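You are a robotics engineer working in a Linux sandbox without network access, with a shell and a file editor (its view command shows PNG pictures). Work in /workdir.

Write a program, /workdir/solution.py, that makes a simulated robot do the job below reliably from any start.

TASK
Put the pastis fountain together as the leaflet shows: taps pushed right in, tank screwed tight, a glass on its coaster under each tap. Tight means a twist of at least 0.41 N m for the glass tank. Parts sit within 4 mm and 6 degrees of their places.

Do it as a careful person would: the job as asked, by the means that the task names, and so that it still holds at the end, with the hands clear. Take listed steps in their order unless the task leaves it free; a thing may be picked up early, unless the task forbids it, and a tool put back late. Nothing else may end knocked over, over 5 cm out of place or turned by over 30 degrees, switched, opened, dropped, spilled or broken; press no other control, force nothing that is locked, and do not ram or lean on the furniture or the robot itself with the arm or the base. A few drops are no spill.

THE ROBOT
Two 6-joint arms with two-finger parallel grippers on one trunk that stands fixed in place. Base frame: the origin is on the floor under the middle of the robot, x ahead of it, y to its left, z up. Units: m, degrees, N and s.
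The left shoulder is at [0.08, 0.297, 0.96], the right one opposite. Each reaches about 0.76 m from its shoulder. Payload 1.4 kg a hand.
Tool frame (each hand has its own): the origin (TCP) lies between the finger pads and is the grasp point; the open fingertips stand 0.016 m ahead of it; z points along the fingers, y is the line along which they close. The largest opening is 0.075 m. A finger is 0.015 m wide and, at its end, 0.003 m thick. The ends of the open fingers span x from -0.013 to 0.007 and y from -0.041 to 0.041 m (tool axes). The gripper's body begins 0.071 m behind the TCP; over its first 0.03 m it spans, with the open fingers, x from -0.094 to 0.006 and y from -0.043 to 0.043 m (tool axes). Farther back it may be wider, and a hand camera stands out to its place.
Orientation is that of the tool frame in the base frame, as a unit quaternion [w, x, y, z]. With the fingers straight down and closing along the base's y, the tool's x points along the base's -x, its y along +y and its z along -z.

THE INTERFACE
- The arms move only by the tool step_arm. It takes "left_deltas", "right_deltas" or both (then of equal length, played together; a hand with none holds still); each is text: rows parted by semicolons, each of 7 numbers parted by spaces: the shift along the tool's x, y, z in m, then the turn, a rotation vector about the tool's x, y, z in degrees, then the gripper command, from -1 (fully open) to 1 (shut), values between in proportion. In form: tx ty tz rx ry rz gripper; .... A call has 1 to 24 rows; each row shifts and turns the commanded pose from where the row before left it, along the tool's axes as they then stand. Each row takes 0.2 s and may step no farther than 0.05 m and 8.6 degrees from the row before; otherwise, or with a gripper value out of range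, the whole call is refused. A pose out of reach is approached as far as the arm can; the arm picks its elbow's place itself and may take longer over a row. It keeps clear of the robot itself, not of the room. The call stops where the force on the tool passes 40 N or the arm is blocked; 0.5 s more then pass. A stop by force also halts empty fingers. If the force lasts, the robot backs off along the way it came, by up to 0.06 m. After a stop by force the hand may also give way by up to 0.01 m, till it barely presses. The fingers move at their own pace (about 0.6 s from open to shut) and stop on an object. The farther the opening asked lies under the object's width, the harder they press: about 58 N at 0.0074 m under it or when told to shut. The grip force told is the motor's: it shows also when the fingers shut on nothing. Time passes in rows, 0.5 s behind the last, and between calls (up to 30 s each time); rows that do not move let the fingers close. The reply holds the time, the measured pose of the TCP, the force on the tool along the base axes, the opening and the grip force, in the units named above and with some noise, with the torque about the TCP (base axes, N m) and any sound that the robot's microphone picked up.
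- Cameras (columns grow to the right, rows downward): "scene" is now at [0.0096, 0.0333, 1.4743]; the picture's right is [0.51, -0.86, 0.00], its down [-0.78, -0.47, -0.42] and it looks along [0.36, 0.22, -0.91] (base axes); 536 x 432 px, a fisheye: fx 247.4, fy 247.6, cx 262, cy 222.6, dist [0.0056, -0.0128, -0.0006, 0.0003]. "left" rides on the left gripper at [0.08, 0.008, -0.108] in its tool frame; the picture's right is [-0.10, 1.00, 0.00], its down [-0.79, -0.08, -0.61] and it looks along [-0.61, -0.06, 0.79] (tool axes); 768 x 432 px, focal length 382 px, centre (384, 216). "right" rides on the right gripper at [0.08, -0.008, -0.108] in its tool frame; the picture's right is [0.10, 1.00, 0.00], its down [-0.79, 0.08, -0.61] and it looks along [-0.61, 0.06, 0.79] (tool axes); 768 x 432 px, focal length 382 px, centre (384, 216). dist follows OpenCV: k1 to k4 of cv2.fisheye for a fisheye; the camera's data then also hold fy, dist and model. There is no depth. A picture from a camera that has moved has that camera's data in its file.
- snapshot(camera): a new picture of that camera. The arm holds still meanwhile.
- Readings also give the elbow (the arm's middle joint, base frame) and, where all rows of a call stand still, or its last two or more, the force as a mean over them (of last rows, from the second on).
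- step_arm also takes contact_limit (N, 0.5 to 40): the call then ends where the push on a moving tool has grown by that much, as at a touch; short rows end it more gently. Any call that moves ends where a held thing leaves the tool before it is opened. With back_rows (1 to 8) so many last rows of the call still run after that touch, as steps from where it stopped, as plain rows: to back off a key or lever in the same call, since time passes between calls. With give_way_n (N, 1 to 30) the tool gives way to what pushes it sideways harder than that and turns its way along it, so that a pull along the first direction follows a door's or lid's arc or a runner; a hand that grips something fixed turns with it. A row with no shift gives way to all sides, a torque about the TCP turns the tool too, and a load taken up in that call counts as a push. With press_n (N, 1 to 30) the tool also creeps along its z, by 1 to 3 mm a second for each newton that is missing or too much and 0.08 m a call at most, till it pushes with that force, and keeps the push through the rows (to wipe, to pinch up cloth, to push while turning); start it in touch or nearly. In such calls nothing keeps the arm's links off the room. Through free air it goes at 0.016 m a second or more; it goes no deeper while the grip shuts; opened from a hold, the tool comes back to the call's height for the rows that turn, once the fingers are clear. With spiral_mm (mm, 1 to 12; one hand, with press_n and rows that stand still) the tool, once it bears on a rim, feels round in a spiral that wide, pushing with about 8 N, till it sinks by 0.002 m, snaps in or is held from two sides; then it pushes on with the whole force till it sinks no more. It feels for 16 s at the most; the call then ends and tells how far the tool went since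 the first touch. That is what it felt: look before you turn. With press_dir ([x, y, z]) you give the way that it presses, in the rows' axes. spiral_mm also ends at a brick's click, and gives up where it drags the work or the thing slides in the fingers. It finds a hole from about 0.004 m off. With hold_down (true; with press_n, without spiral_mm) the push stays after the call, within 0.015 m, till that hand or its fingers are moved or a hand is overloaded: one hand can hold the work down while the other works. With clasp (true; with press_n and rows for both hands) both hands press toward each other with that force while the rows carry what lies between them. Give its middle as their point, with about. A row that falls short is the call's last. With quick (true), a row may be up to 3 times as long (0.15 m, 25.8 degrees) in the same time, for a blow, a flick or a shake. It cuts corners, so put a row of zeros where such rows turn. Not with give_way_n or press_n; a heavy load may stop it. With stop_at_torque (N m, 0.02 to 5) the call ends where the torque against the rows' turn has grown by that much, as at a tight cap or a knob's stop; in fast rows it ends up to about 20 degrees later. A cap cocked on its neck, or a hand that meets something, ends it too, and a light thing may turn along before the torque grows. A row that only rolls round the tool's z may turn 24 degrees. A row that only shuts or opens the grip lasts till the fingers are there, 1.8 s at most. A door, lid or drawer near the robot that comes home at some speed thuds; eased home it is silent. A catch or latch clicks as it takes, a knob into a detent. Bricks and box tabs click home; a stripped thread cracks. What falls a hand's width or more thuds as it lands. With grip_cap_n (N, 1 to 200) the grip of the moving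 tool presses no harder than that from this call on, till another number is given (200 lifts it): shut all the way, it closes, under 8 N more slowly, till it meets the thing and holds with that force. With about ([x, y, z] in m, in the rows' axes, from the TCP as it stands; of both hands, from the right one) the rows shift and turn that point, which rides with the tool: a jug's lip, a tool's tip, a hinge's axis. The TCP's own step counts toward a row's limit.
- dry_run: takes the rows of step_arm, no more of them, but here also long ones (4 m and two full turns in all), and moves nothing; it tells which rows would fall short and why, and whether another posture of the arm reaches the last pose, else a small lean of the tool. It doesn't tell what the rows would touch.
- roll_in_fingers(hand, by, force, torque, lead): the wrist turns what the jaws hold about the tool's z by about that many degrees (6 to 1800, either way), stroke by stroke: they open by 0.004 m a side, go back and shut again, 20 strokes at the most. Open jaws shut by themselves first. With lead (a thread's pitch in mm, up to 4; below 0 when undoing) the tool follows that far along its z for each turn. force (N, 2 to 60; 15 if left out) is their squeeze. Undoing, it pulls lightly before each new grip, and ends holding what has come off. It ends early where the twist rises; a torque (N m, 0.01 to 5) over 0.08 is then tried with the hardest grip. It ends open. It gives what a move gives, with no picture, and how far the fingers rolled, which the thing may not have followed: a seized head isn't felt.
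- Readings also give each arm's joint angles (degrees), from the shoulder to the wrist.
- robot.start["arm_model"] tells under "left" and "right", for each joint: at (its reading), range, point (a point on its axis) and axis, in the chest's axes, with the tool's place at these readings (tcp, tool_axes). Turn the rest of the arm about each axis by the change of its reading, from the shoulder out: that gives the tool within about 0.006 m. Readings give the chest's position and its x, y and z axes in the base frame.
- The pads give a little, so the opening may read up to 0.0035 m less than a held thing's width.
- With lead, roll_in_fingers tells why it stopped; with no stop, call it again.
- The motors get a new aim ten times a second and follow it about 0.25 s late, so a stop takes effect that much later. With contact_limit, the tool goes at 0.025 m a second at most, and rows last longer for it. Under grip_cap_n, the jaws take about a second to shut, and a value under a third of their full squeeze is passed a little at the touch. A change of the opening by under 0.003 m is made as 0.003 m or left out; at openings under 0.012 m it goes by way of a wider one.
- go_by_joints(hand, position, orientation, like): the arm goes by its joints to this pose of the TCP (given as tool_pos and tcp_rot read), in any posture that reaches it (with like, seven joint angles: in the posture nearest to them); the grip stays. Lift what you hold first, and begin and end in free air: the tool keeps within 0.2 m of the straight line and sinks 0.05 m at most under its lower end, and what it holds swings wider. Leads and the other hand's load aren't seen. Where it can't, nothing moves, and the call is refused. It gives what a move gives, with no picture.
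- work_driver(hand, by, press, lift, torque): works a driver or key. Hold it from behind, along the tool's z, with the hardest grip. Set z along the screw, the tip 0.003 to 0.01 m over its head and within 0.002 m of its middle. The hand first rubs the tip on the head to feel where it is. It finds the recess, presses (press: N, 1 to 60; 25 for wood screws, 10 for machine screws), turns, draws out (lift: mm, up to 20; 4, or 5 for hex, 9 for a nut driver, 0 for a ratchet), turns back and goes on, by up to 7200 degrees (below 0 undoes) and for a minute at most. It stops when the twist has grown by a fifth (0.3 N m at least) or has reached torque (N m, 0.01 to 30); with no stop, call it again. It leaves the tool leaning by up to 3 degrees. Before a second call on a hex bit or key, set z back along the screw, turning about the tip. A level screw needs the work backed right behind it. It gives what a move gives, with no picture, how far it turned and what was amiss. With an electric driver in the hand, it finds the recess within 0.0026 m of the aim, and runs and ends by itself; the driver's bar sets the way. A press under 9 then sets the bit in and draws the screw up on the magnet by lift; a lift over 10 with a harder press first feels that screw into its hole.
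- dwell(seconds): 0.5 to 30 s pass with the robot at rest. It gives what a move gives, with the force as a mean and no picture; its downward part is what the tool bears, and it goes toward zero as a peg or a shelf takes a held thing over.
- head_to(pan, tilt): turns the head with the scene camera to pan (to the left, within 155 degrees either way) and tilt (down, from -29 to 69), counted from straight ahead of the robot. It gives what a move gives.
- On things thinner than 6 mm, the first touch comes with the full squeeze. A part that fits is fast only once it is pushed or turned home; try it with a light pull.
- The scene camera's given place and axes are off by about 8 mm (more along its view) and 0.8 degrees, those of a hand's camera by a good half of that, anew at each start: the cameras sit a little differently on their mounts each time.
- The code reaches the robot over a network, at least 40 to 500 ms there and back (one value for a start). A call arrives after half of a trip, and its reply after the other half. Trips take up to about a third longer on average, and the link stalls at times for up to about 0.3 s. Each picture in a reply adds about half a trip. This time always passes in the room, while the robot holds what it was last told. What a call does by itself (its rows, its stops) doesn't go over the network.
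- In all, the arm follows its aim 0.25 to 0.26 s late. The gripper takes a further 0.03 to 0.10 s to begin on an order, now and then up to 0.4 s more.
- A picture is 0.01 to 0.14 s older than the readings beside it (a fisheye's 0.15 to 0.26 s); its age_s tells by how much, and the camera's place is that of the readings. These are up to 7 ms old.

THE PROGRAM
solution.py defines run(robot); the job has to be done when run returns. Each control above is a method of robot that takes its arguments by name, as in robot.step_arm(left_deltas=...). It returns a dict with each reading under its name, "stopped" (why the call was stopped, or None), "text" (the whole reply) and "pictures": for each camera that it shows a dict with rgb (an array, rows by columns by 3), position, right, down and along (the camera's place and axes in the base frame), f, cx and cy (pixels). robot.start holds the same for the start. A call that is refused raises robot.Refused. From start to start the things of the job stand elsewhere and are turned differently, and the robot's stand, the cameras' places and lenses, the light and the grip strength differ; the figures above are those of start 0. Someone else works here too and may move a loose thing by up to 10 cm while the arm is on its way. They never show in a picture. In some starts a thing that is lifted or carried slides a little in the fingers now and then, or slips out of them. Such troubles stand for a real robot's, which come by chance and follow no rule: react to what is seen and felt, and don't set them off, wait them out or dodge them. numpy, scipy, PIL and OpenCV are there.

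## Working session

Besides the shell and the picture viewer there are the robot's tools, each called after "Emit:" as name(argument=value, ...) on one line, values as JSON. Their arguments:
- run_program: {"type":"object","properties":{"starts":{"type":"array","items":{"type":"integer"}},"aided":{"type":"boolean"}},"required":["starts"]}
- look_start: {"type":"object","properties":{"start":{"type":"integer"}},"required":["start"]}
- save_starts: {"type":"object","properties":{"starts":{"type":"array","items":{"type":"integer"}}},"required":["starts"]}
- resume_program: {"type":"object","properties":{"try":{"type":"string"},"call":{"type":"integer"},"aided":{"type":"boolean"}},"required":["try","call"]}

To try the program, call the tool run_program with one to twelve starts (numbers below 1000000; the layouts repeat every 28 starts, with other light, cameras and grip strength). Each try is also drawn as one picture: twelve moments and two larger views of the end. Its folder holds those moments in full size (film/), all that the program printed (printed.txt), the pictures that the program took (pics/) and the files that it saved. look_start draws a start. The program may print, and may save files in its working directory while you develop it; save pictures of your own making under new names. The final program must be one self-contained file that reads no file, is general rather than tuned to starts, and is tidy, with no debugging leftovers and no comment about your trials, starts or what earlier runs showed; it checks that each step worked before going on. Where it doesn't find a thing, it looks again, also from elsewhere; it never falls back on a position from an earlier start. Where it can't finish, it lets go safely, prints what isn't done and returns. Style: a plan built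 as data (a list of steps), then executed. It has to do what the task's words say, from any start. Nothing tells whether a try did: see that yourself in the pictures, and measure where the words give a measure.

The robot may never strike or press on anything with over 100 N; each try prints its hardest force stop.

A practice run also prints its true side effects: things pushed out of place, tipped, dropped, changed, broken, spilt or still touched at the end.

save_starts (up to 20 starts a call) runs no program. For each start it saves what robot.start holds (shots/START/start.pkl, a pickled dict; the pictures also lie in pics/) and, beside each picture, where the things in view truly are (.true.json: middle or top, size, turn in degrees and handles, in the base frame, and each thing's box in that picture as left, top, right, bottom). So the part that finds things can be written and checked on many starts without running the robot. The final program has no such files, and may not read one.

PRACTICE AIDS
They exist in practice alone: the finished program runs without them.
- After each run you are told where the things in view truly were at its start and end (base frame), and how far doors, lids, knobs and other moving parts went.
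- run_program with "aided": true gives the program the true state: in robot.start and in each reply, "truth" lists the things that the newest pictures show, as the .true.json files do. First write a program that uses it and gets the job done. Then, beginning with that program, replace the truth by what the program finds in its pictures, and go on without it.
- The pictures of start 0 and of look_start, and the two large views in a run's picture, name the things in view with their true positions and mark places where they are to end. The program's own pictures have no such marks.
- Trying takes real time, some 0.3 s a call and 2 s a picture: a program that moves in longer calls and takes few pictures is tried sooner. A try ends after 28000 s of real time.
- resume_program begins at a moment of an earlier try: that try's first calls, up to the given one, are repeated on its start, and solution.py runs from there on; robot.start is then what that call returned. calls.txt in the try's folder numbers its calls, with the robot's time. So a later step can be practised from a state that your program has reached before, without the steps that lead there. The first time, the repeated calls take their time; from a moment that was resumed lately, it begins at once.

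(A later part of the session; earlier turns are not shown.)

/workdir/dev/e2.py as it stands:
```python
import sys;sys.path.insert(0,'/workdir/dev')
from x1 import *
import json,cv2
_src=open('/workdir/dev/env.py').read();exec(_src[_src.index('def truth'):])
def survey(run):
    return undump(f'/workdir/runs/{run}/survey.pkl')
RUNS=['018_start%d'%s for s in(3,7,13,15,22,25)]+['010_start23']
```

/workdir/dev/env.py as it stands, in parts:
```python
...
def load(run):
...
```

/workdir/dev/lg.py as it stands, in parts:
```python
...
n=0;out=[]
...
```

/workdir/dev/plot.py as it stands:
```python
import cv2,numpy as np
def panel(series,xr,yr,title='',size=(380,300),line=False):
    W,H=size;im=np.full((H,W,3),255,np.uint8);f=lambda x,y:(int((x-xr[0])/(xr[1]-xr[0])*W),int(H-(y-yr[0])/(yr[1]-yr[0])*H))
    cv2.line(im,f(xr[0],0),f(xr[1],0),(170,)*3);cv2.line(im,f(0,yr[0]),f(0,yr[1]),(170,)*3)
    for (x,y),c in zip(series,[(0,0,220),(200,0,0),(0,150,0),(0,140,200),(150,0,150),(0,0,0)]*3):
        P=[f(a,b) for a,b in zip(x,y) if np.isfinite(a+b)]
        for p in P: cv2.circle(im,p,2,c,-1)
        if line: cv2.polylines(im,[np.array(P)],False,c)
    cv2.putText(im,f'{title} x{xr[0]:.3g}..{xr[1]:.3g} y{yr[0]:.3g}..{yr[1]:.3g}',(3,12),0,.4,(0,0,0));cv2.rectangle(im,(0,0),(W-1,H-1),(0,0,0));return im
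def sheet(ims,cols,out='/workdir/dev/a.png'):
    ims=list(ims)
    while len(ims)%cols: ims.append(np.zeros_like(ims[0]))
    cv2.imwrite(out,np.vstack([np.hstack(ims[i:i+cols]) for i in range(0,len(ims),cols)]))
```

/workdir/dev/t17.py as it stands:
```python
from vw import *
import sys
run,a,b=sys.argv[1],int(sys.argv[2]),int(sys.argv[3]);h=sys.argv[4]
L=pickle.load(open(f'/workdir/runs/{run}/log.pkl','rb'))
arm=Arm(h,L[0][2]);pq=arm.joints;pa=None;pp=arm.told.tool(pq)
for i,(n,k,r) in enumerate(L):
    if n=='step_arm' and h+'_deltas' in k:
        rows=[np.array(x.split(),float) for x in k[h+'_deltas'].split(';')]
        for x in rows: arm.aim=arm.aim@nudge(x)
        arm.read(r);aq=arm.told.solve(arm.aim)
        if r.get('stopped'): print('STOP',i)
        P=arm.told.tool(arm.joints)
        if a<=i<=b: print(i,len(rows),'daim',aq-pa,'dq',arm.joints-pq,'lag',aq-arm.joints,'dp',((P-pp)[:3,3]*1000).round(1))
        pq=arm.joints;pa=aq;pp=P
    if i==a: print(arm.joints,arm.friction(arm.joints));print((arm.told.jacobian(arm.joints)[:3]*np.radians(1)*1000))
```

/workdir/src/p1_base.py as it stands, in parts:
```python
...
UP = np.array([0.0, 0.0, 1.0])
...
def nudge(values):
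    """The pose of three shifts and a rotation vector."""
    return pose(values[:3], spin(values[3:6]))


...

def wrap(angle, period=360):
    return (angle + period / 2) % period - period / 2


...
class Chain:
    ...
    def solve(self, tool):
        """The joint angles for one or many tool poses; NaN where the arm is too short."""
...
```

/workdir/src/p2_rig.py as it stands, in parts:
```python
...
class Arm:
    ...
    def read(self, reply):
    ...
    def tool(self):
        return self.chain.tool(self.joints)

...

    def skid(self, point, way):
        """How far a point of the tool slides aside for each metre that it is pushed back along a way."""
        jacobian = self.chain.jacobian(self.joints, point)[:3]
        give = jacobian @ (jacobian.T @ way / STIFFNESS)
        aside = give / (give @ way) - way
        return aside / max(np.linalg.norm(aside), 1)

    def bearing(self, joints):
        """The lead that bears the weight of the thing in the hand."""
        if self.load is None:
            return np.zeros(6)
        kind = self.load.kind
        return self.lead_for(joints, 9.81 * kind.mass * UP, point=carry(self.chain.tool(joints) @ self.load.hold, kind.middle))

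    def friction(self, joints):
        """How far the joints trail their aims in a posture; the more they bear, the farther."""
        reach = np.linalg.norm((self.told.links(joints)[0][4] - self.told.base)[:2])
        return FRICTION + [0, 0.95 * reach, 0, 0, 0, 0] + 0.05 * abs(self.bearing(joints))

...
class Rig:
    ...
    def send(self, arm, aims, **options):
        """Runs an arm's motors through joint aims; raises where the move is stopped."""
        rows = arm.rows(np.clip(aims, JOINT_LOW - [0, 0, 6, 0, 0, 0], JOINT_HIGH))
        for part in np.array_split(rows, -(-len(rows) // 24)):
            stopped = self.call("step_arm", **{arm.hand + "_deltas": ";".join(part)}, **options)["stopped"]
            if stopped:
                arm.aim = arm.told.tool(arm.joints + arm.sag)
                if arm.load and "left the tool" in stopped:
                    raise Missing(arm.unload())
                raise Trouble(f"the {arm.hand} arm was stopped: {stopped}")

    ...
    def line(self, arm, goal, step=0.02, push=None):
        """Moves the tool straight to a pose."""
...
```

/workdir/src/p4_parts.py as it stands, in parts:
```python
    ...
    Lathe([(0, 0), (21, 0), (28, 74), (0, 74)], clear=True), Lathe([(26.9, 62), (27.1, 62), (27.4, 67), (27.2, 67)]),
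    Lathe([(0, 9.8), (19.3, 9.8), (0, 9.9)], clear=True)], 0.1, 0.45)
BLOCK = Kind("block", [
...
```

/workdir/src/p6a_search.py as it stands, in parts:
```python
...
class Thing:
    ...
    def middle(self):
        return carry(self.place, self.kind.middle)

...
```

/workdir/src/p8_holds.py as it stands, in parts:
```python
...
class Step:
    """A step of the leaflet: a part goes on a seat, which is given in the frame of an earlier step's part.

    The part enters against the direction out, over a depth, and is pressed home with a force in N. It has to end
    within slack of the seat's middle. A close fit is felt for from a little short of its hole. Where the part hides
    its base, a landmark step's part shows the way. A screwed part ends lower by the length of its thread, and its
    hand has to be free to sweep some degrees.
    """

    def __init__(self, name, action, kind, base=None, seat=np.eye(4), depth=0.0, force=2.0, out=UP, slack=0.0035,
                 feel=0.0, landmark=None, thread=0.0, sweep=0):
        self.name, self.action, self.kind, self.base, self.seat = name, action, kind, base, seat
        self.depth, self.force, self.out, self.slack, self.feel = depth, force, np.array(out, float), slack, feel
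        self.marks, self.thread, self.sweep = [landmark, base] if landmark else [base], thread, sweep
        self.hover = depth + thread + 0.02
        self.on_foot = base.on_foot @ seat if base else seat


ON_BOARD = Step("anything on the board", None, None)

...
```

View /workdir/dev/a.png

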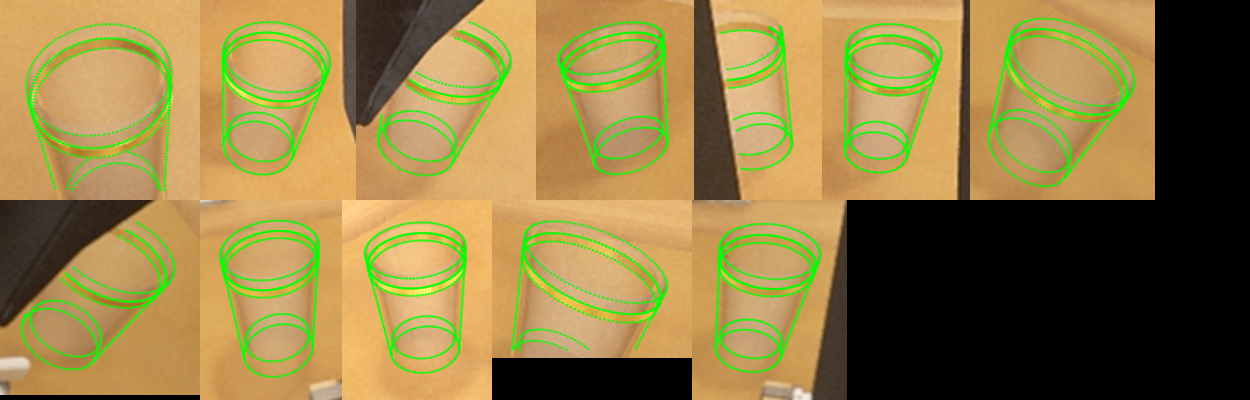

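```bash
cd /workdir && cat > dev/sup.py <<'E'
import re,glob,collections,numpy as np,sys
D=collections.defaultdict(list)
for f in sorted(glob.glob('/workdir/runs/0*/log.txt')):
    if f.split('/')[3][:3]<sys.argv[1]: continue
    for l in open(f):
        m=re.match(r'(\d+) +(refit|held|find) (\w+) (\d\.\d+) n(\d+)',l)
        if m: D[m[3],m[2]].append((float(m[4]),f.split('/')[3][:3]+'_'+f.split('/')[3][9:]+':'+m[1]))
for k in sorted(D):
    v=sorted(D[k]);print(k,len(v),'med %.2f'%v[len(v)//2][0],' '.join('%.2f(%s)'%x for x in v[:3]))
E
python3 dev/sup.py 024; python3 dev/lg.py 027_start131; python3 dev/lg.py 027_start120 126 226 | cut -c1-200
```

```text
('block', 'find') 18 med 0.23 0.05(027_120:630) 0.07(027_120:606) 0.11(027_120:600)
('block', 'held') 40 med 0.70 0.58(024_0:224) 0.59(024_0:200) 0.59(024_0:209)
('block', 'refit') 151 med 0.63 0.27(027_120:593) 0.52(024_0:383) 0.52(027_115:363)
('coaster', 'find') 8 med 0.68 0.05(027_131:82) 0.33(027_131:82) 0.61(024_0:148)
('coaster', 'held') 57 med 0.70 0.61(027_120:161) 0.61(027_120:72) 0.62(027_120:163)
('coaster', 'refit') 73 med 0.60 0.37(024_0:140) 0.38(024_0:151) 0.39(024_0:164)
('foot', 'find') 6 med 0.61 0.04(027_120:104) 0.35(027_120:104) 0.61(027_120:104)
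('foot', 'held') 9 med 0.71 0.64(024_0:72) 0.65(024_13:73) 0.67(024_0:70)
('foot', 'refit') 102 med 0.65 0.53(027_131:92) 0.54(027_131:95) 0.55(024_13:115)
('glass', 'held') 48 med 0.54 0.45(024_13:179) 0.46(027_120:260) 0.46(027_120:287)
('glass', 'refit') 21 med 0.46 0.36(027_120:252) 0.37(027_120:254) 0.41(027_120:282)
('lid', 'held') 19 med 0.51 0.34(024_13:641) 0.48(024_0:733) 0.48(024_0:733)
('lid', 'refit') 5 med 0.63 0.52(024_0:736) 0.62(024_0:713) 0.63(024_13:632)
('seal', 'held') 14 med 0.72 0.63(027_120:398) 0.65(027_120:395) 0.70(024_0:489)
('seal', 'refit') 6 med 0.74 0.69(024_0:484) 0.70(024_13:371) 0.71(027_120:388)
('sieve', 'find') 13 med 0.12 0.00(024_13:669) 0.00(024_13:677) 0.08(024_13:677)
('sieve', 'held') 18 med 0.54 0.44(024_13:560) 0.44(024_13:560) 0.44(024_13:562)
('sieve', 'refit') 22 med 0.59 0.31(024_13:660) 0.41(024_13:728) 0.42(024_0:736)
('tank', 'held') 21 med 0.46 0.40(027_120:419) 0.43(027_120:424) 0.44(024_0:545)
('tank', 'refit') 22 med 0.58 0.44(027_120:564) 0.45(024_0:683) 0.46(024_13:548)
('tap', 'held') 116 med 0.50 0.00(027_115:390) 0.00(027_131:217) 0.00(027_131:221)
('tap', 'refit') 21 med 0.49 0.39(024_13:311) 0.40(024_13:367) 0.42(024_0:340)

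   63 surveyed lid 3 | foot 3 | seal 3 | sieve 2 | coaster 4 | tank 3 | block 3 | tap 2 | tap 3 | coaster 3 | glass 3 | glass 3
63 foot:
   63 foot at [0.520 0.126] 8
63 first coaster: coaster L g0 l20
   72 !! stopped in row 7 (left hand): the held thing left the tool; the commanded pose is now the measured one None
   72 TROUBLE Missing('the coaster is not where it was') ['perform', 'fit', 'insert', 'move', 'follow', 'send']
   75 find coaster [0.552 0.031 0.843]
   77 ?? truth blue coaster [0.519, 0.011, 0.749] -58.0 0
   82 found [0.515 0.012 0.751] tilt 1 {'name': 'blue coaster', 'centre': [0.519, 0.011, 0.749], 'size': [0.058, 0.058, 0.014], 'yaw': -58.0, 'tilt': 0, 'fo
82 first coaster: coaster L g0 l20 0/1 -0/0
103 second coaster: coaster L g0 l30 0/0 -0/0
125 first glass: glass L g0 l30 0/0 1/0
152 second glass: glass R g0 l38 0/0 0/0
177 tap block: block L g0 l30 0/0 -0/0
201 first tap: tap L g2 l52
   217 TROUBLE Trouble('the tap does not show in the hand') ['perform', 'plug', 'fit', 'insert', 'look', 'refit_load']
219 first tap:
   221 TROUBLE Trouble('the tap does not show in the hand') ['perform', 'plug', 'fit', 'insert', 'look', 'refit_load']
223 first tap: 17/7
   253 TROUBLE Trouble('the tap does not show in the hand') ['perform', 'plug', 'fit', 'insert', 'look', 'refit_load']
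255 first tap:
   257 TROUBLE Trouble('the tap does not show in the hand') ['perform', 'plug', 'fit', 'insert', 'look', 'refit_load']
Traceback (most recent call last):
  File "/workdir/dev/live.py", line 116, in go
    else: job.run()
          ~~~~~~~^^
  File "/workdir/src/p9_job.py", line 415, in run
    raise Trouble("gave up")
sol.Trouble: gave up

126 STEP first coaster clock 260 real 487 | take coaster right grip 0 lean 30 [0.649 -0.238 0.750] tilt 0
130 coaster 0.65 n296 [-1.0 0.4 -1.8] [0.2 -0.3 0]
140 settle 9 [3.1 -1.8 3.4] [-0.3 1.3 0]
142 TROUBLE Missing('the coaster is not where it was') ['perform', 'fit', 'fetch', 'take', 'grasp']
145 find coaster [0.648 -0.238 0.748]
151 find coaster 0.66 n393 [0.1 -2.0 -1.1] [-0.1 0.2 0] | found [0.648 -0.240 0.747] tilt 1 {'name': 'blue coaster', 'centre': [0.647, -0.24, 0.749], 'size': [058, 058, 014], 'yaw': -55.0, 'tilt': 0, 
154 coaster 0.66 n294 [0.1 2.2 1.3] [0.2 -0.3 0]
158 settle 3 [0.4 -2.1 1.2] [-0.1 0.2 0]
159 shut w 57.2 16N
161 held coaster 0.61 n276 [1.0 0 0.8] [0.2 -0.8 -0.1]
163 held coaster 0.62 n278 [0 -0.6 0.2] [-0.1 0 0] | foot 0.61 n569 [0.8 4.7 -2.4] [0.5 0.3 0.6]
171 settle 7 [0.9 -1.1 0.5] [0.2 -0.2 -0.1]
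172 held coaster 0.64 n278 [-0.1 -0.3 0.1] [0 0 0] | foot 0.62 n579 [0.4 0.1 0] [0.5 0.3 0]
178 settle 6 [0.1 -1.3 0.4] [0.1 -0.2 0]
179 held coaster 0.64 n278 [0 -0.1 0.1] [0 0 0] | foot 0.61 n581 [0.1 0 0.5] [0.6 0.3 0]
185 settle 6 [0.3 -1.3 0.3] [0.1 -0.3 0]
186 held coaster 0.63 n278 [0 0 0] [0 0 0] | foot 0.60 n583 [0 -0.2 -0.3] [0.5 0.2 -0.1]
190 held coaster 0.62 n253 [-0.1 -0.3 0.2] [-0.8 0.2 0] | foot 0.62 n580 [1.7 -2.2 -0.1] [0.5 0.3 -0.3] | out 0.2 aside 1.6 turn 0.6 true [0.3 -2.0 0.5] tilt 1/0
196 settle 5 [-0.1 -1.1 -0.7] [-0.1 0.1 0.2]
197 held coaster 0.65 n275 [0.1 0.4 -0.2] [0.1 -0.1 0] | foot 0.62 n578 [0 0.4 0.8] [0.6 0.2 0]
201 held coaster 0.64 n260 [-0.1 -0.1 0.1] [-0.1 0.1 0] | foot 0.62 n574 [-0.4 0 -1.0] [0.5 0.2 0] | out 1.2 aside 2.2 turn 0.3 true [1.3 -3.0 1.5] tilt 0/0
204 settle 2 [0 -0.8 -0.5] [0.1 0 0.2]
205 held coaster 0.66 n274 [0 0.1 0] [0 0 0] | foot 0.61 n574 [-0.4 1.2 0.7] [0.6 0.2 0.1]
210 settle 5 [0.1 -1.1 -0.3] [-0.1 0 0.3]
211 held coaster 0.65 n274 [0 0 0] [0 0 0] | foot 0.61 n578 [-0.9 0.7 -0.2] [0.5 0.3 0.1]
217 settle 6 [0.8 -0.6 0.2] [0 -0.1 0.2]
218 held coaster 0.65 n275 [0 -0.1 0] [0 0 0] | foot 0.61 n577 [0 0.1 0.2] [0.6 0.2 0.1]
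222 held coaster 0.64 n237 [-0.1 -0.3 0.1] [-0.1 0.1 0] | foot 0.62 n575 [1.5 -2.2 -0.5] [0.5 0.3 -0.4] | out -0.1 aside 1.2 turn 0.1 true [0.3 -1.0 0.5] tilt 0/0
225 foot 0.65 n709 [-0.4 -0.4 0.8] [0.5 0.2 0] | coaster 0.68 n286 [-0.2 -0.6 0.7] [0.4 0.1 0] | out -0.1 aside 1.5 turn 0.2 true [0.3 -1.0 0.5] tilt 0/0
226 STEP second coaster clock 379 real 645 | take coaster left grip 0 lean 30 [0.423 0.251 0.750] tilt 1
Traceback (most recent call last):
  File "/workdir/src/p9_job.py", line 411, in run
    self.perform(step)
    ~~~~~~~~~~~~^^^^^^
  File "/workdir/dev/live.py", line 10, in <lambda>
    old=getattr(cls,name);setattr(cls,name,lambda s,*a,**k:f(old,s,*a,**k))
                                                           ~^^^^^^^^^^^^^^
  File "/workdir/dev/live.py", line 94, in _
    try: old(s,step)
         ~~~^^^^^^^^
  File "/workdir/src/p9_job.py", line 393, in perform
    step.action(self, step)
    ~~~~~~~~~~~^^^^^^^^^^^^
  File "/workdir/src/p9_job.py", line 385, in screw
    self.insert(arm, step, turn, watcher)
    ~~~~~~~~~~~^^^^^^^^^^^^^^^^^^^^^^^^^^
  File "/workdir/src/p9_job.py", line 340, in insert
    look()
    ~~~~^^
  File "/workdir/src/p9_job.py", line 330, in look
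    self.sight(step, view)
    ~~~~~~~~~~^^^^^^^^^^^^
  File "/workdir/src/p9_job.py", line 276, in sight
    self.refit(marks, view)
    ~~~~~~~~~~^^^^^^^^^^^^^
  File "/workdir/dev/live.py", line 10, in <lambda>
    old=getattr(cls,name);setattr(cls,name,lambda s,*a,**k:f(old,s,*a,**k))
                                                           ~^^^^^^^^^^^^^^
  File "/workdir/dev/live.py", line 26, in _
    try: return old(s,t,*a,**k)
                ~~~^^^^^^^^^^^^
  File "/workdir/src/p9_job.py", line 62, in refit
    raise Missing(first)
sol.Missing: the block is not where it was
During handling of the above exception, another exception occurred:
Traceback (most recent call last):
  File "/workdir/dev/live.py", line 116, in go
    else: job.run()
          ~~~~~~~^^
  File "/workdir/src/p9_job.py", line 413, in run
    self.recover(trouble)
    ~~~~~~~~~~~~^^^^^^^^^
  File "/workdir/src/p9_job.py", line 403, in recover
    self.find(trouble.thing)
    ~~~~~~~~~^^^^^^^^^^^^^^^
  File "/workdir/dev/live.py", line 10, in <lambda>
    old=getattr(cls,name);setattr(cls,name,lambda s,*a,**k:f(old,s,*a,**k))
                                                           ~^^^^^^^^^^^^^^
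  File "/workdir/dev/live.py", line 102, in _
    try: old(s,t)
         ~~~^^^^^
  File "/workdir/src/p9_job.py", line 130, in find
    raise Trouble(f"the {kind.name} cannot be found")
sol.Trouble: the block cannot be found
```

```bash
cd /workdir/dev && python3 t17.py 027_start120 131 140 right; python3 t17.py 027_start120 164 178 right
```

```text
131 4 daim [ 0.01  8.76 -8.54 -0.   -0.46 -0.48] dq [-0.04  8.58 -8.38 -0.38 -0.22 -0.2 ] lag [ 0.75 -0.02  0.43 -0.23 -0.08  0.21] dp [ 19.6   2.3 -35. ]
[ 6.43 65.02 56.58 26.27 93.09  4.3 ] [0.24 0.87 0.56 0.42 0.44 0.42]
[[-1.06 -3.34 -5.27 -3.93  0.27 -0.02]
 [10.24 -0.38 -0.59 -0.44 -2.89  0.77]
 [ 0.   -9.95 -5.77 -1.58  0.08 -0.  ]]
132 1 daim [-0.06 -1.38  0.09  1.32 -0.04 -0.01] dq [-0.01 -0.05 -0.05  0.73  0.   -0.  ] lag [ 0.69 -1.35  0.56  0.36 -0.12  0.2 ] dp [-2.5 -0.4 -0.4]
133 1 daim [ 0.05  0.72 -0.06 -0.27 -0.01  0.  ] dq [-0.03  0.   -0.06  0.08  0.01 -0.  ] lag [ 0.77 -0.63  0.56  0.01 -0.14  0.21] dp [-0.  -0.3  0.2]
134 1 daim [ 0.05  0.02  0.4   0.04 -0.    0.  ] dq [ 0.07  0.02 -0.15  0.44  0.11 -0.  ] lag [ 0.74 -0.64  1.12 -0.39 -0.25  0.21] dp [-1.1  0.3 -0. ]
135 1 daim [ 0.05  0.76 -0.03 -0.2   0.02  0.01] dq [ 0.03  0.33 -0.05 -0.26 -0.01  0.  ] lag [ 0.76 -0.2   1.13 -0.33 -0.21  0.22] dp [ 0.1  0.4 -2.6]
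136 1 daim [ 0.05 -1.11 -1.46  0.88  0.01  0.  ] dq [ 0.    0.08 -2.29  1.42 -0.1  -0.  ] lag [ 0.81 -1.4   1.96 -0.87 -0.1   0.22] dp [ 6.   1.  10.2]
137 1 daim [-0.39  1.85 -0.24  1.08 -0.03  0.01] dq [-0.27  0.9  -0.41  0.69 -0.01 -0.1 ] lag [ 0.69 -0.45  2.13 -0.49 -0.12  0.32] dp [-3.3 -3.2 -7.7]
138 1 daim [ 0.43 -0.79 -0.82  1.07 -0.02  0.  ] dq [ 0.28 -0.03 -0.68  1.39  0.    0.1 ] lag [ 0.83 -1.21  1.98 -0.8  -0.15  0.22] dp [-2.2  2.7  2.1]
139 1 daim [ 0.01  1.44 -0.38  0.03  0.02  0.01] dq [-0.03  0.68 -0.   -0.09  0.01 -0.1 ] lag [ 0.87 -0.46  1.61 -0.68 -0.13  0.34] dp [-1.9 -0.6 -6.6]
140 1 daim [ 0.05 -1.   -1.27  0.59  0.01 -0.  ] dq [ 0.13 -0.1  -1.3   0.5   0.09  0.  ] lag [ 0.8  -1.36  1.64 -0.59 -0.21  0.34] dp [4.9 1.6 7.6]
164 3 daim [ 0.38  2.97 -1.15 -3.   -0.77  0.36] dq [ 0.24  2.8   0.05 -3.07 -0.88 -0.1 ] lag [ 1.01 -0.26  0.12 -0.83 -0.62  0.35] dp [  2.1   5.5 -16.4]
[ 23.28  34.   107.34  18.03  68.11 -46.2 ] [0.24 0.73 0.56 0.42 0.44 0.42]
[[-3.44 -2.73 -6.24 -3.78  1.33 -0.74]
 [ 6.57 -1.18 -2.69 -1.62 -2.58  0.22]
 [ 0.   -7.05 -4.47 -0.98 -0.53 -0.01]]
165 1 daim [-0.05 -0.76  0.78 -0.25  0.43  0.  ] dq [-0.03 -0.03 -0.03 -0.25  0.02 -0.01] lag [ 0.99 -0.99  0.93 -0.83 -0.21  0.37] dp [1.3 0.3 0.6]
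166 1 daim [ 0.05 -0.01  0.03 -0.04  0.01  0.01] dq [ 0.03 -0.    0.01  0.01 -0.01  0.  ] lag [ 1.01 -1.    0.95 -0.88 -0.19  0.38] dp [-0.2  0.2 -0. ]
167 1 daim [ 0.05 -0.    0.01 -0.09  0.    0.  ] dq [ 0.04 -0.02  0.01  0.01 -0.02  0.  ] lag [ 1.02 -0.99  0.95 -0.98 -0.17  0.37] dp [-0.2  0.3  0.1]
168 1 daim [ 0.05 -0.01  0.01 -0.1   0.01  0.  ] dq [ 0.05  0.01  0.   -0.1   0.02 -0.  ] lag [ 1.02 -1.01  0.96 -0.97 -0.18  0.38] dp [0.2 0.4 0. ]
169 1 daim [ 0.05  0.59  0.01 -0.01  0.01  0.01] dq [ 0.04  0.05  0.05 -0.22 -0.02  0.  ] lag [ 1.03 -0.46  0.91 -0.77 -0.16  0.39] dp [ 0.2  0.5 -0.3]
170 1 daim [ 0.04 -0.59  0.03  0.46 -0.02  0.01] dq [ 0.   -0.06 -0.01  0.08  0.   -0.  ] lag [ 1.07 -0.99  0.95 -0.38 -0.18  0.4 ] dp [-0.  -0.   0.4]
171 1 daim [ 0.06  0.57  0.02 -0.52  0.02  0.  ] dq [ 0.08  0.08  0.02 -0.08  0.    0.  ] lag [ 1.04 -0.49  0.95 -0.83 -0.16  0.4 ] dp [-0.3  0.5 -0.5]
173 1 daim [-0.27  0.06 -0.03  0.03  0.36 -0.02] dq [-0.11  0.08  0.02 -0.01  0.01 -0.1 ] lag [ 0.88 -0.51  0.9  -0.78  0.19  0.48] dp [ 0.2 -0.9 -0.6]
174 1 daim [ 0.03 -0.56 -0.03 -0.06 -0.4  -0.02] dq [ 0.14 -0.07  0.01 -0.17 -0.02  0.01] lag [ 0.77 -1.01  0.86 -0.67 -0.18  0.46] dp [0.2 1.3 0.6]
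175 1 daim [0.01 0.55 0.06 0.35 0.48 0.02] dq [-0.01  0.05  0.06 -0.05  0.31  0.09] lag [ 0.8  -0.5   0.86 -0.27 -0.01  0.39] dp [ 0.  -1.  -0.7]
176 1 daim [ 0.06 -0.59  0.01 -0.02 -0.77  0.02] dq [ 0.   -0.09  0.03  0.35 -0.31 -0.09] lag [ 0.85 -1.    0.84 -0.64 -0.47  0.5 ] dp [-1.6  0.2  0.3]
177 1 daim [ 0.04 -0.03 -0.43 -0.43  0.34 -0.03] dq [-0.05 -0.   -0.04 -0.43  0.02 -0.01] lag [ 0.95 -1.02  0.45 -0.65 -0.16  0.48] dp [2.1 0.4 0.6]
178 1 daim [ 0.04 -0.01  0.48  0.37 -0.    0.02] dq [ 0.06  0.02  0.01  0.2  -0.02  0.  ] lag [ 0.94 -1.05  0.92 -0.48 -0.14  0.5 ] dp [-1.1  0.1 -0.4]
```

```bash
cd /workdir/dev && cat > t20.py <<'E'
from vw import *
import sys
from plot import panel,sheet
rows_=[]
im=np.full((900,1400,3),255,np.uint8)
for c,(run,h) in enumerate([('027_start120','right'),('027_start120','left'),('027_start115','right'),('024_start0','left')]):
    L=pickle.load(open(f'/workdir/runs/{run}/log.pkl','rb'))
    arm=Arm(h,L[0][2]);pq=arm.joints
    for j in range(6): cv2.line(im,(c*350,75+150*j),(c*350+340,75+150*j),(0,0,0));cv2.line(im,(c*350,35+150*j),(c*350+340,35+150*j),(200,200,200));cv2.line(im,(c*350,115+150*j),(c*350+340,115+150*j),(200,200,200))
    for i,(n,k,r) in enumerate(L):
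        if n=='step_arm' and h+'_deltas' in k:
            rows=[np.array(x.split(),float) for x in k[h+'_deltas'].split(';')];A=[arm.told.solve(arm.aim)]
            for x in rows: arm.aim=arm.aim@nudge(x);A.append(arm.told.solve(arm.aim))
            arm.read(r)
            if r.get('stopped'): arm.aim=arm.told.tool(arm.joints);continue
            run_=A[-1]-A[max(len(A)-4,0)];lag=A[-1]-arm.joints
            for j in range(6):
                if len(rows)>2 and abs(run_[j])>1.5 and abs(arm.joints[j]-pq[j])>1.5: cv2.circle(im,(c*350+int(i/len(L)*340),int(75+150*j-40*np.clip(lag[j],-1.8,1.8))),2,(0,0,255) if run_[j]>0 else (255,0,0),-1)
            pq=arm.joints
cv2.imwrite('a.png',im)
E
python3 t20.py
```

```text
(no output)
```

View /workdir/dev/a.png

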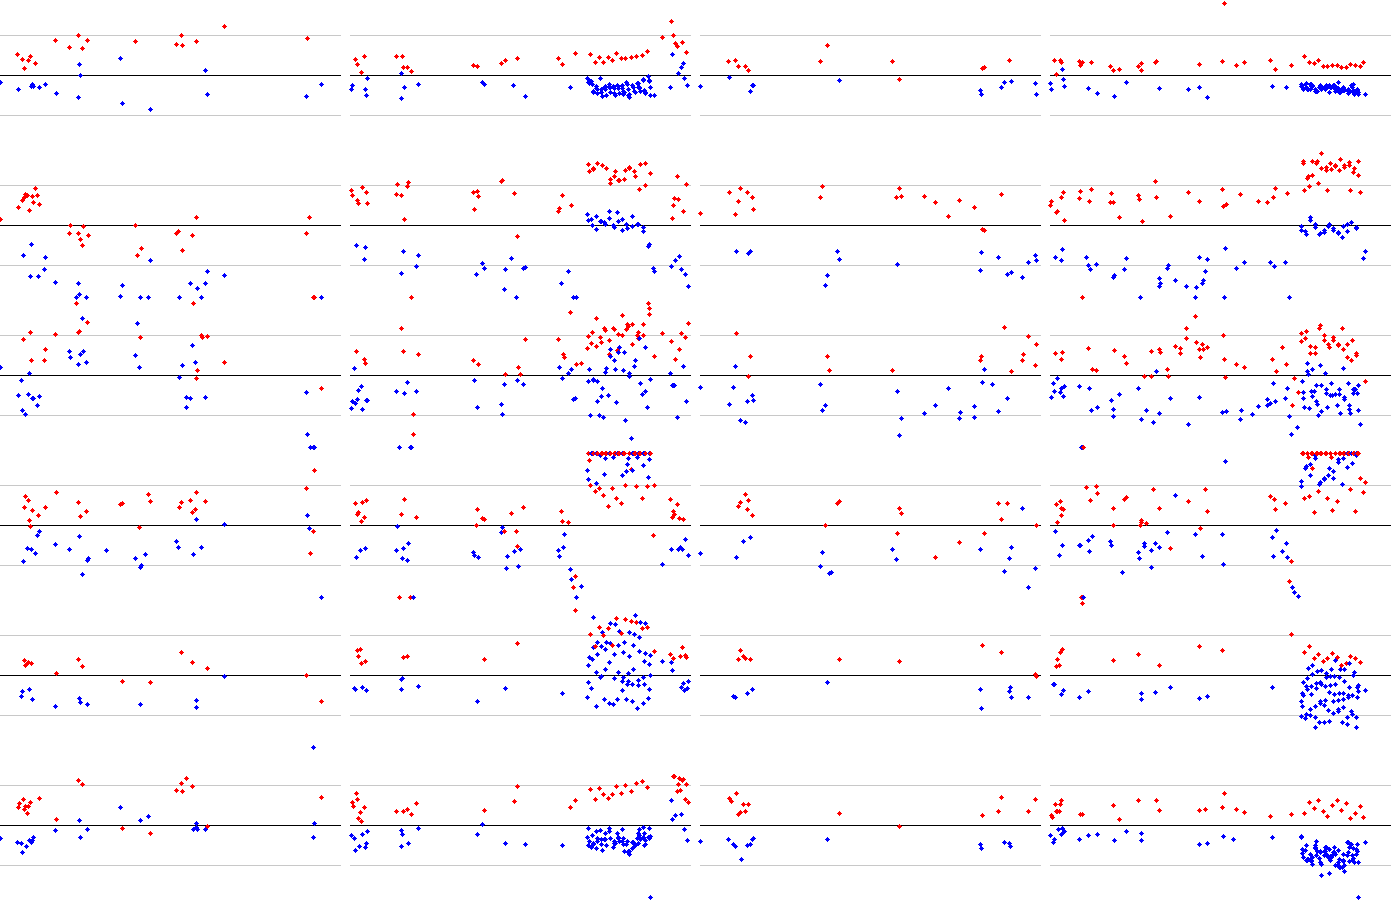

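```bash
cd /workdir/dev && cat > t21.py <<'E'
from vw import *
for run,h in [('027_start120','right'),('027_start131','right'),('027_start120','left'),('027_start131','left')]:
  L=pickle.load(open(f'/workdir/runs/{run}/log.pkl','rb'))
  for both in (0,1):
    arm=Arm(h,L[0][2]);pq=arm.joints;R=[[] for _ in range(6)];on=0
    for i,(n,k,r) in enumerate(L[:400]):
        if n!='step_arm': continue
        A=None
        if h+'_deltas' in k:
            rows=[np.array(x.split(),float) for x in k[h+'_deltas'].split(';')];A=[arm.told.solve(arm.aim)]
            for x in rows: arm.aim=arm.aim@nudge(x);A.append(arm.told.solve(arm.aim))
        arm.read(r)
        if r.get('stopped'):
            on=1
            if both and h=='right': print(r['text'][:330])
            if both or A: arm.aim=arm.told.tool(arm.joints)
            continue
        if A and on:
            run_=A[-1]-A[max(len(A)-4,0)];lag=A[-1]-arm.joints-np.sign(run_)*arm.friction(arm.joints)
            for j in range(6):
                if len(rows)>2 and abs(run_[j])>1.5 and abs(arm.joints[j]-pq[j])>1.5: R[j].append(lag[j])
        pq=arm.joints
    print(run,h,both,np.array([np.median(x) for x in R]),np.array([np.median(np.abs(x)) for x in R]),len(R[1]))
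E
python3 t21.py
```

```text
027_start120 right 0 [ 0.5  -1.    0.75 -0.07 -0.28  0.42] [0.51 1.   0.75 0.19 0.28 0.46] 31
clock: 177.5
left_tool_pos: [0.4777, -0.0224, 0.9619]
left_tcp_rot: [0.324, -0.066, 0.942, -0.06]
left_force: [-1.0, 0.5, -1.6]
left_wrist_torque: [-0.03, 0.02, -0.01]
left_gripper_width: 0.0
left_finger_force: 39.4
left_joint angles: [41.0, 34.6, 0.0, 68.4, 43.7, 110.7, 42.8]
left_elbow: [0.188, 0.1879, 1.1771]
right_tool_pos: 
027_start120 right 1 [-0.11  0.07 -0.12 -0.25 -0.07 -0.07] [0.11 0.22 0.25 0.28 0.17 0.14] 31
027_start131 right 0 [-0.06 -0.63  0.4  -0.86 -0.39 -0.32] [0.06 0.63 0.4  0.86 0.39 0.32] 8
clock: 160.5
left_tool_pos: [0.5432, 0.0318, 0.858]
left_tcp_rot: [0.26, 0.201, 0.939, -0.1]
left_force: [0.2, -0.1, -0.2]
left_wrist_torque: [0.02, 0.04, 0.05]
left_gripper_width: 0.0416
left_finger_force: 0.0
left_joint angles: [27.8, 47.6, 0.0, 68.4, 31.8, 87.1, 4.5]
left_elbow: [0.25, 0.1999, 1.1379]
right_tool_pos: [0.2417,
027_start131 right 1 [-0.02 -0.45  0.   -0.33 -0.09 -0.06] [0.07 0.45 0.16 0.33 0.09 0.07] 8
027_start120 left 0 [-0.   -0.25 -0.05 -0.26  0.07 -0.02] [0.06 0.3  0.35 0.27 0.11 0.11] 30
027_start120 left 1 [-0.   -0.25 -0.05 -0.26  0.07 -0.02] [0.06 0.3  0.35 0.27 0.11 0.11] 30
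027_start131 left 0 [-0.08 -0.18  0.02 -0.44 -0.07  0.  ] [0.1  0.23 0.18 0.46 0.17 0.13] 37
027_start131 left 1 [-0.08 -0.18  0.02 -0.44 -0.07  0.  ] [0.1  0.23 0.18 0.46 0.17 0.13] 37
```

```bash
cd /workdir && cp -r src bak/src_b && python3 - <<'E'
import re
def sub(f,a,b,n=1):
    s=open(f).read();assert s.count(a)>=1,(f,a);open(f,'w').write(s.replace(a,b) if n==0 else s.replace(a,b,n))
f='src/p2_rig.py'
s=open(f).read();a=s.index('    def skid(');b=s.index('    def bearing(');open(f,'w').write(s[:a]+s[b:])
sub(f,"""                arm.aim = arm.told.tool(arm.joints + arm.sag)
""","""                for own in self.arms.values():
                    own.aim, own.sag = own.told.tool(own.joints), np.zeros(6)
""")
sub('src/p4_parts.py',"clear=True)], 0.1, 0.45)","clear=True)], 0.1, 0.36)")
f='src/p8_holds.py'
a=open(f).read();i=a.index('    The part enters against');j=a.index('ON_BOARD = ')
open(f,'w').write(a[:i]+'''    The part enters against the direction out, over a depth, and is pressed home with a force in N. It has to end
    within slack of the seat's middle. Where the part hides its base, a landmark step's part shows the way. A screwed
    part ends lower by the length of its thread, and its hand has to be free to sweep some degrees.
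    """

    def __init__(self, name, action, kind, base=None, seat=np.eye(4), depth=0.0, force=2.0, out=UP, slack=0.005,
                 landmark=None, thread=0.0, sweep=0):
        self.name, self.action, self.kind, self.base, self.seat = name, action, kind, base, seat
        self.depth, self.force, self.out, self.slack = depth, force, np.array(out, float), slack
        self.marks, self.thread, self.sweep = [landmark, base] if landmark else [base], thread, sweep
        self.hover = depth + thread + 0.02
        self.on_foot = base.on_foot @ seat if base else seat


'''+a[j:])
f='src/p1_base.py'
sub(f,'''def wrap(angle''','''def across(vector, way):
    """The part of a vector that is square to a unit vector."""
    return vector - (vector @ way) * way


def wrap(angle''')
E
grep -n "wrap(\|upright(\|turn_x(\|across" src/*.py | head -20; python3 dev/lg.py 027_start120 356 384 | grep true | cut -c1-250
```

```text
src/p1_base.py:53:def turn_x(angle):
src/p1_base.py:81:def across(vector, way):
src/p1_base.py:86:def wrap(angle, period=360):
src/p1_base.py:98:def upright(frame):
src/p1_base.py:175:        across, fingers = np.cross(UP, ahead), tool[..., :3, 2]
src/p1_base.py:177:        swing = np.arcsin(np.clip((fingers * across).sum(-1), -1, 1))
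src/p5_sight.py:50:    def edges_across(self, pixels, normals, reach):
src/p5_sight.py:57:        across = np.linalg.norm(ndimage.gaussian_filter1d(strips.mean(0), 1.4, axis=1, order=1), axis=2) * 2
src/p5_sight.py:59:        before, middle, after = across[:, 4:-6], across[:, 5:-5], across[:, 6:-4]
src/p5_sight.py:60:        contrast = (np.maximum(across - 1.5 * along - 1, 0) / level)[:, 5:-5]
src/p5_sight.py:73:        across = np.stack([np.linalg.norm(np.cos(angle) * down - np.sin(angle) * right, axis=2) for angle in angles], 2)
src/p5_sight.py:74:        contrast = np.maximum(across - 1.5 * np.roll(across, 4, 2) - 1, 0) / level[..., None]
src/p5_sight.py:106:    return (slope, normals, *view.edges_across(pixels, normals, reach))
380 held tap 0.49 n119 [0 0.4 -0.3] [1.0 -0.4 0.3] | block 0.57 n198 [-1.0 1.1 -0.7] [0.4 -0.2 0.9] | out 2.7 aside 2.0 turn 0.9 true [0 0.8 -0.4] tilt 0/0
383 block 0.58 n200 [0.3 -0.7 0.6] [0.1 -0.1 -0.1] | tap 0.49 n158 [0.4 -0.2 0] [1.9 -0.1 -0.2] | out 3.3 aside 2.7 turn 1.8 true [0 0.8 -1.4] tilt 2/0
```

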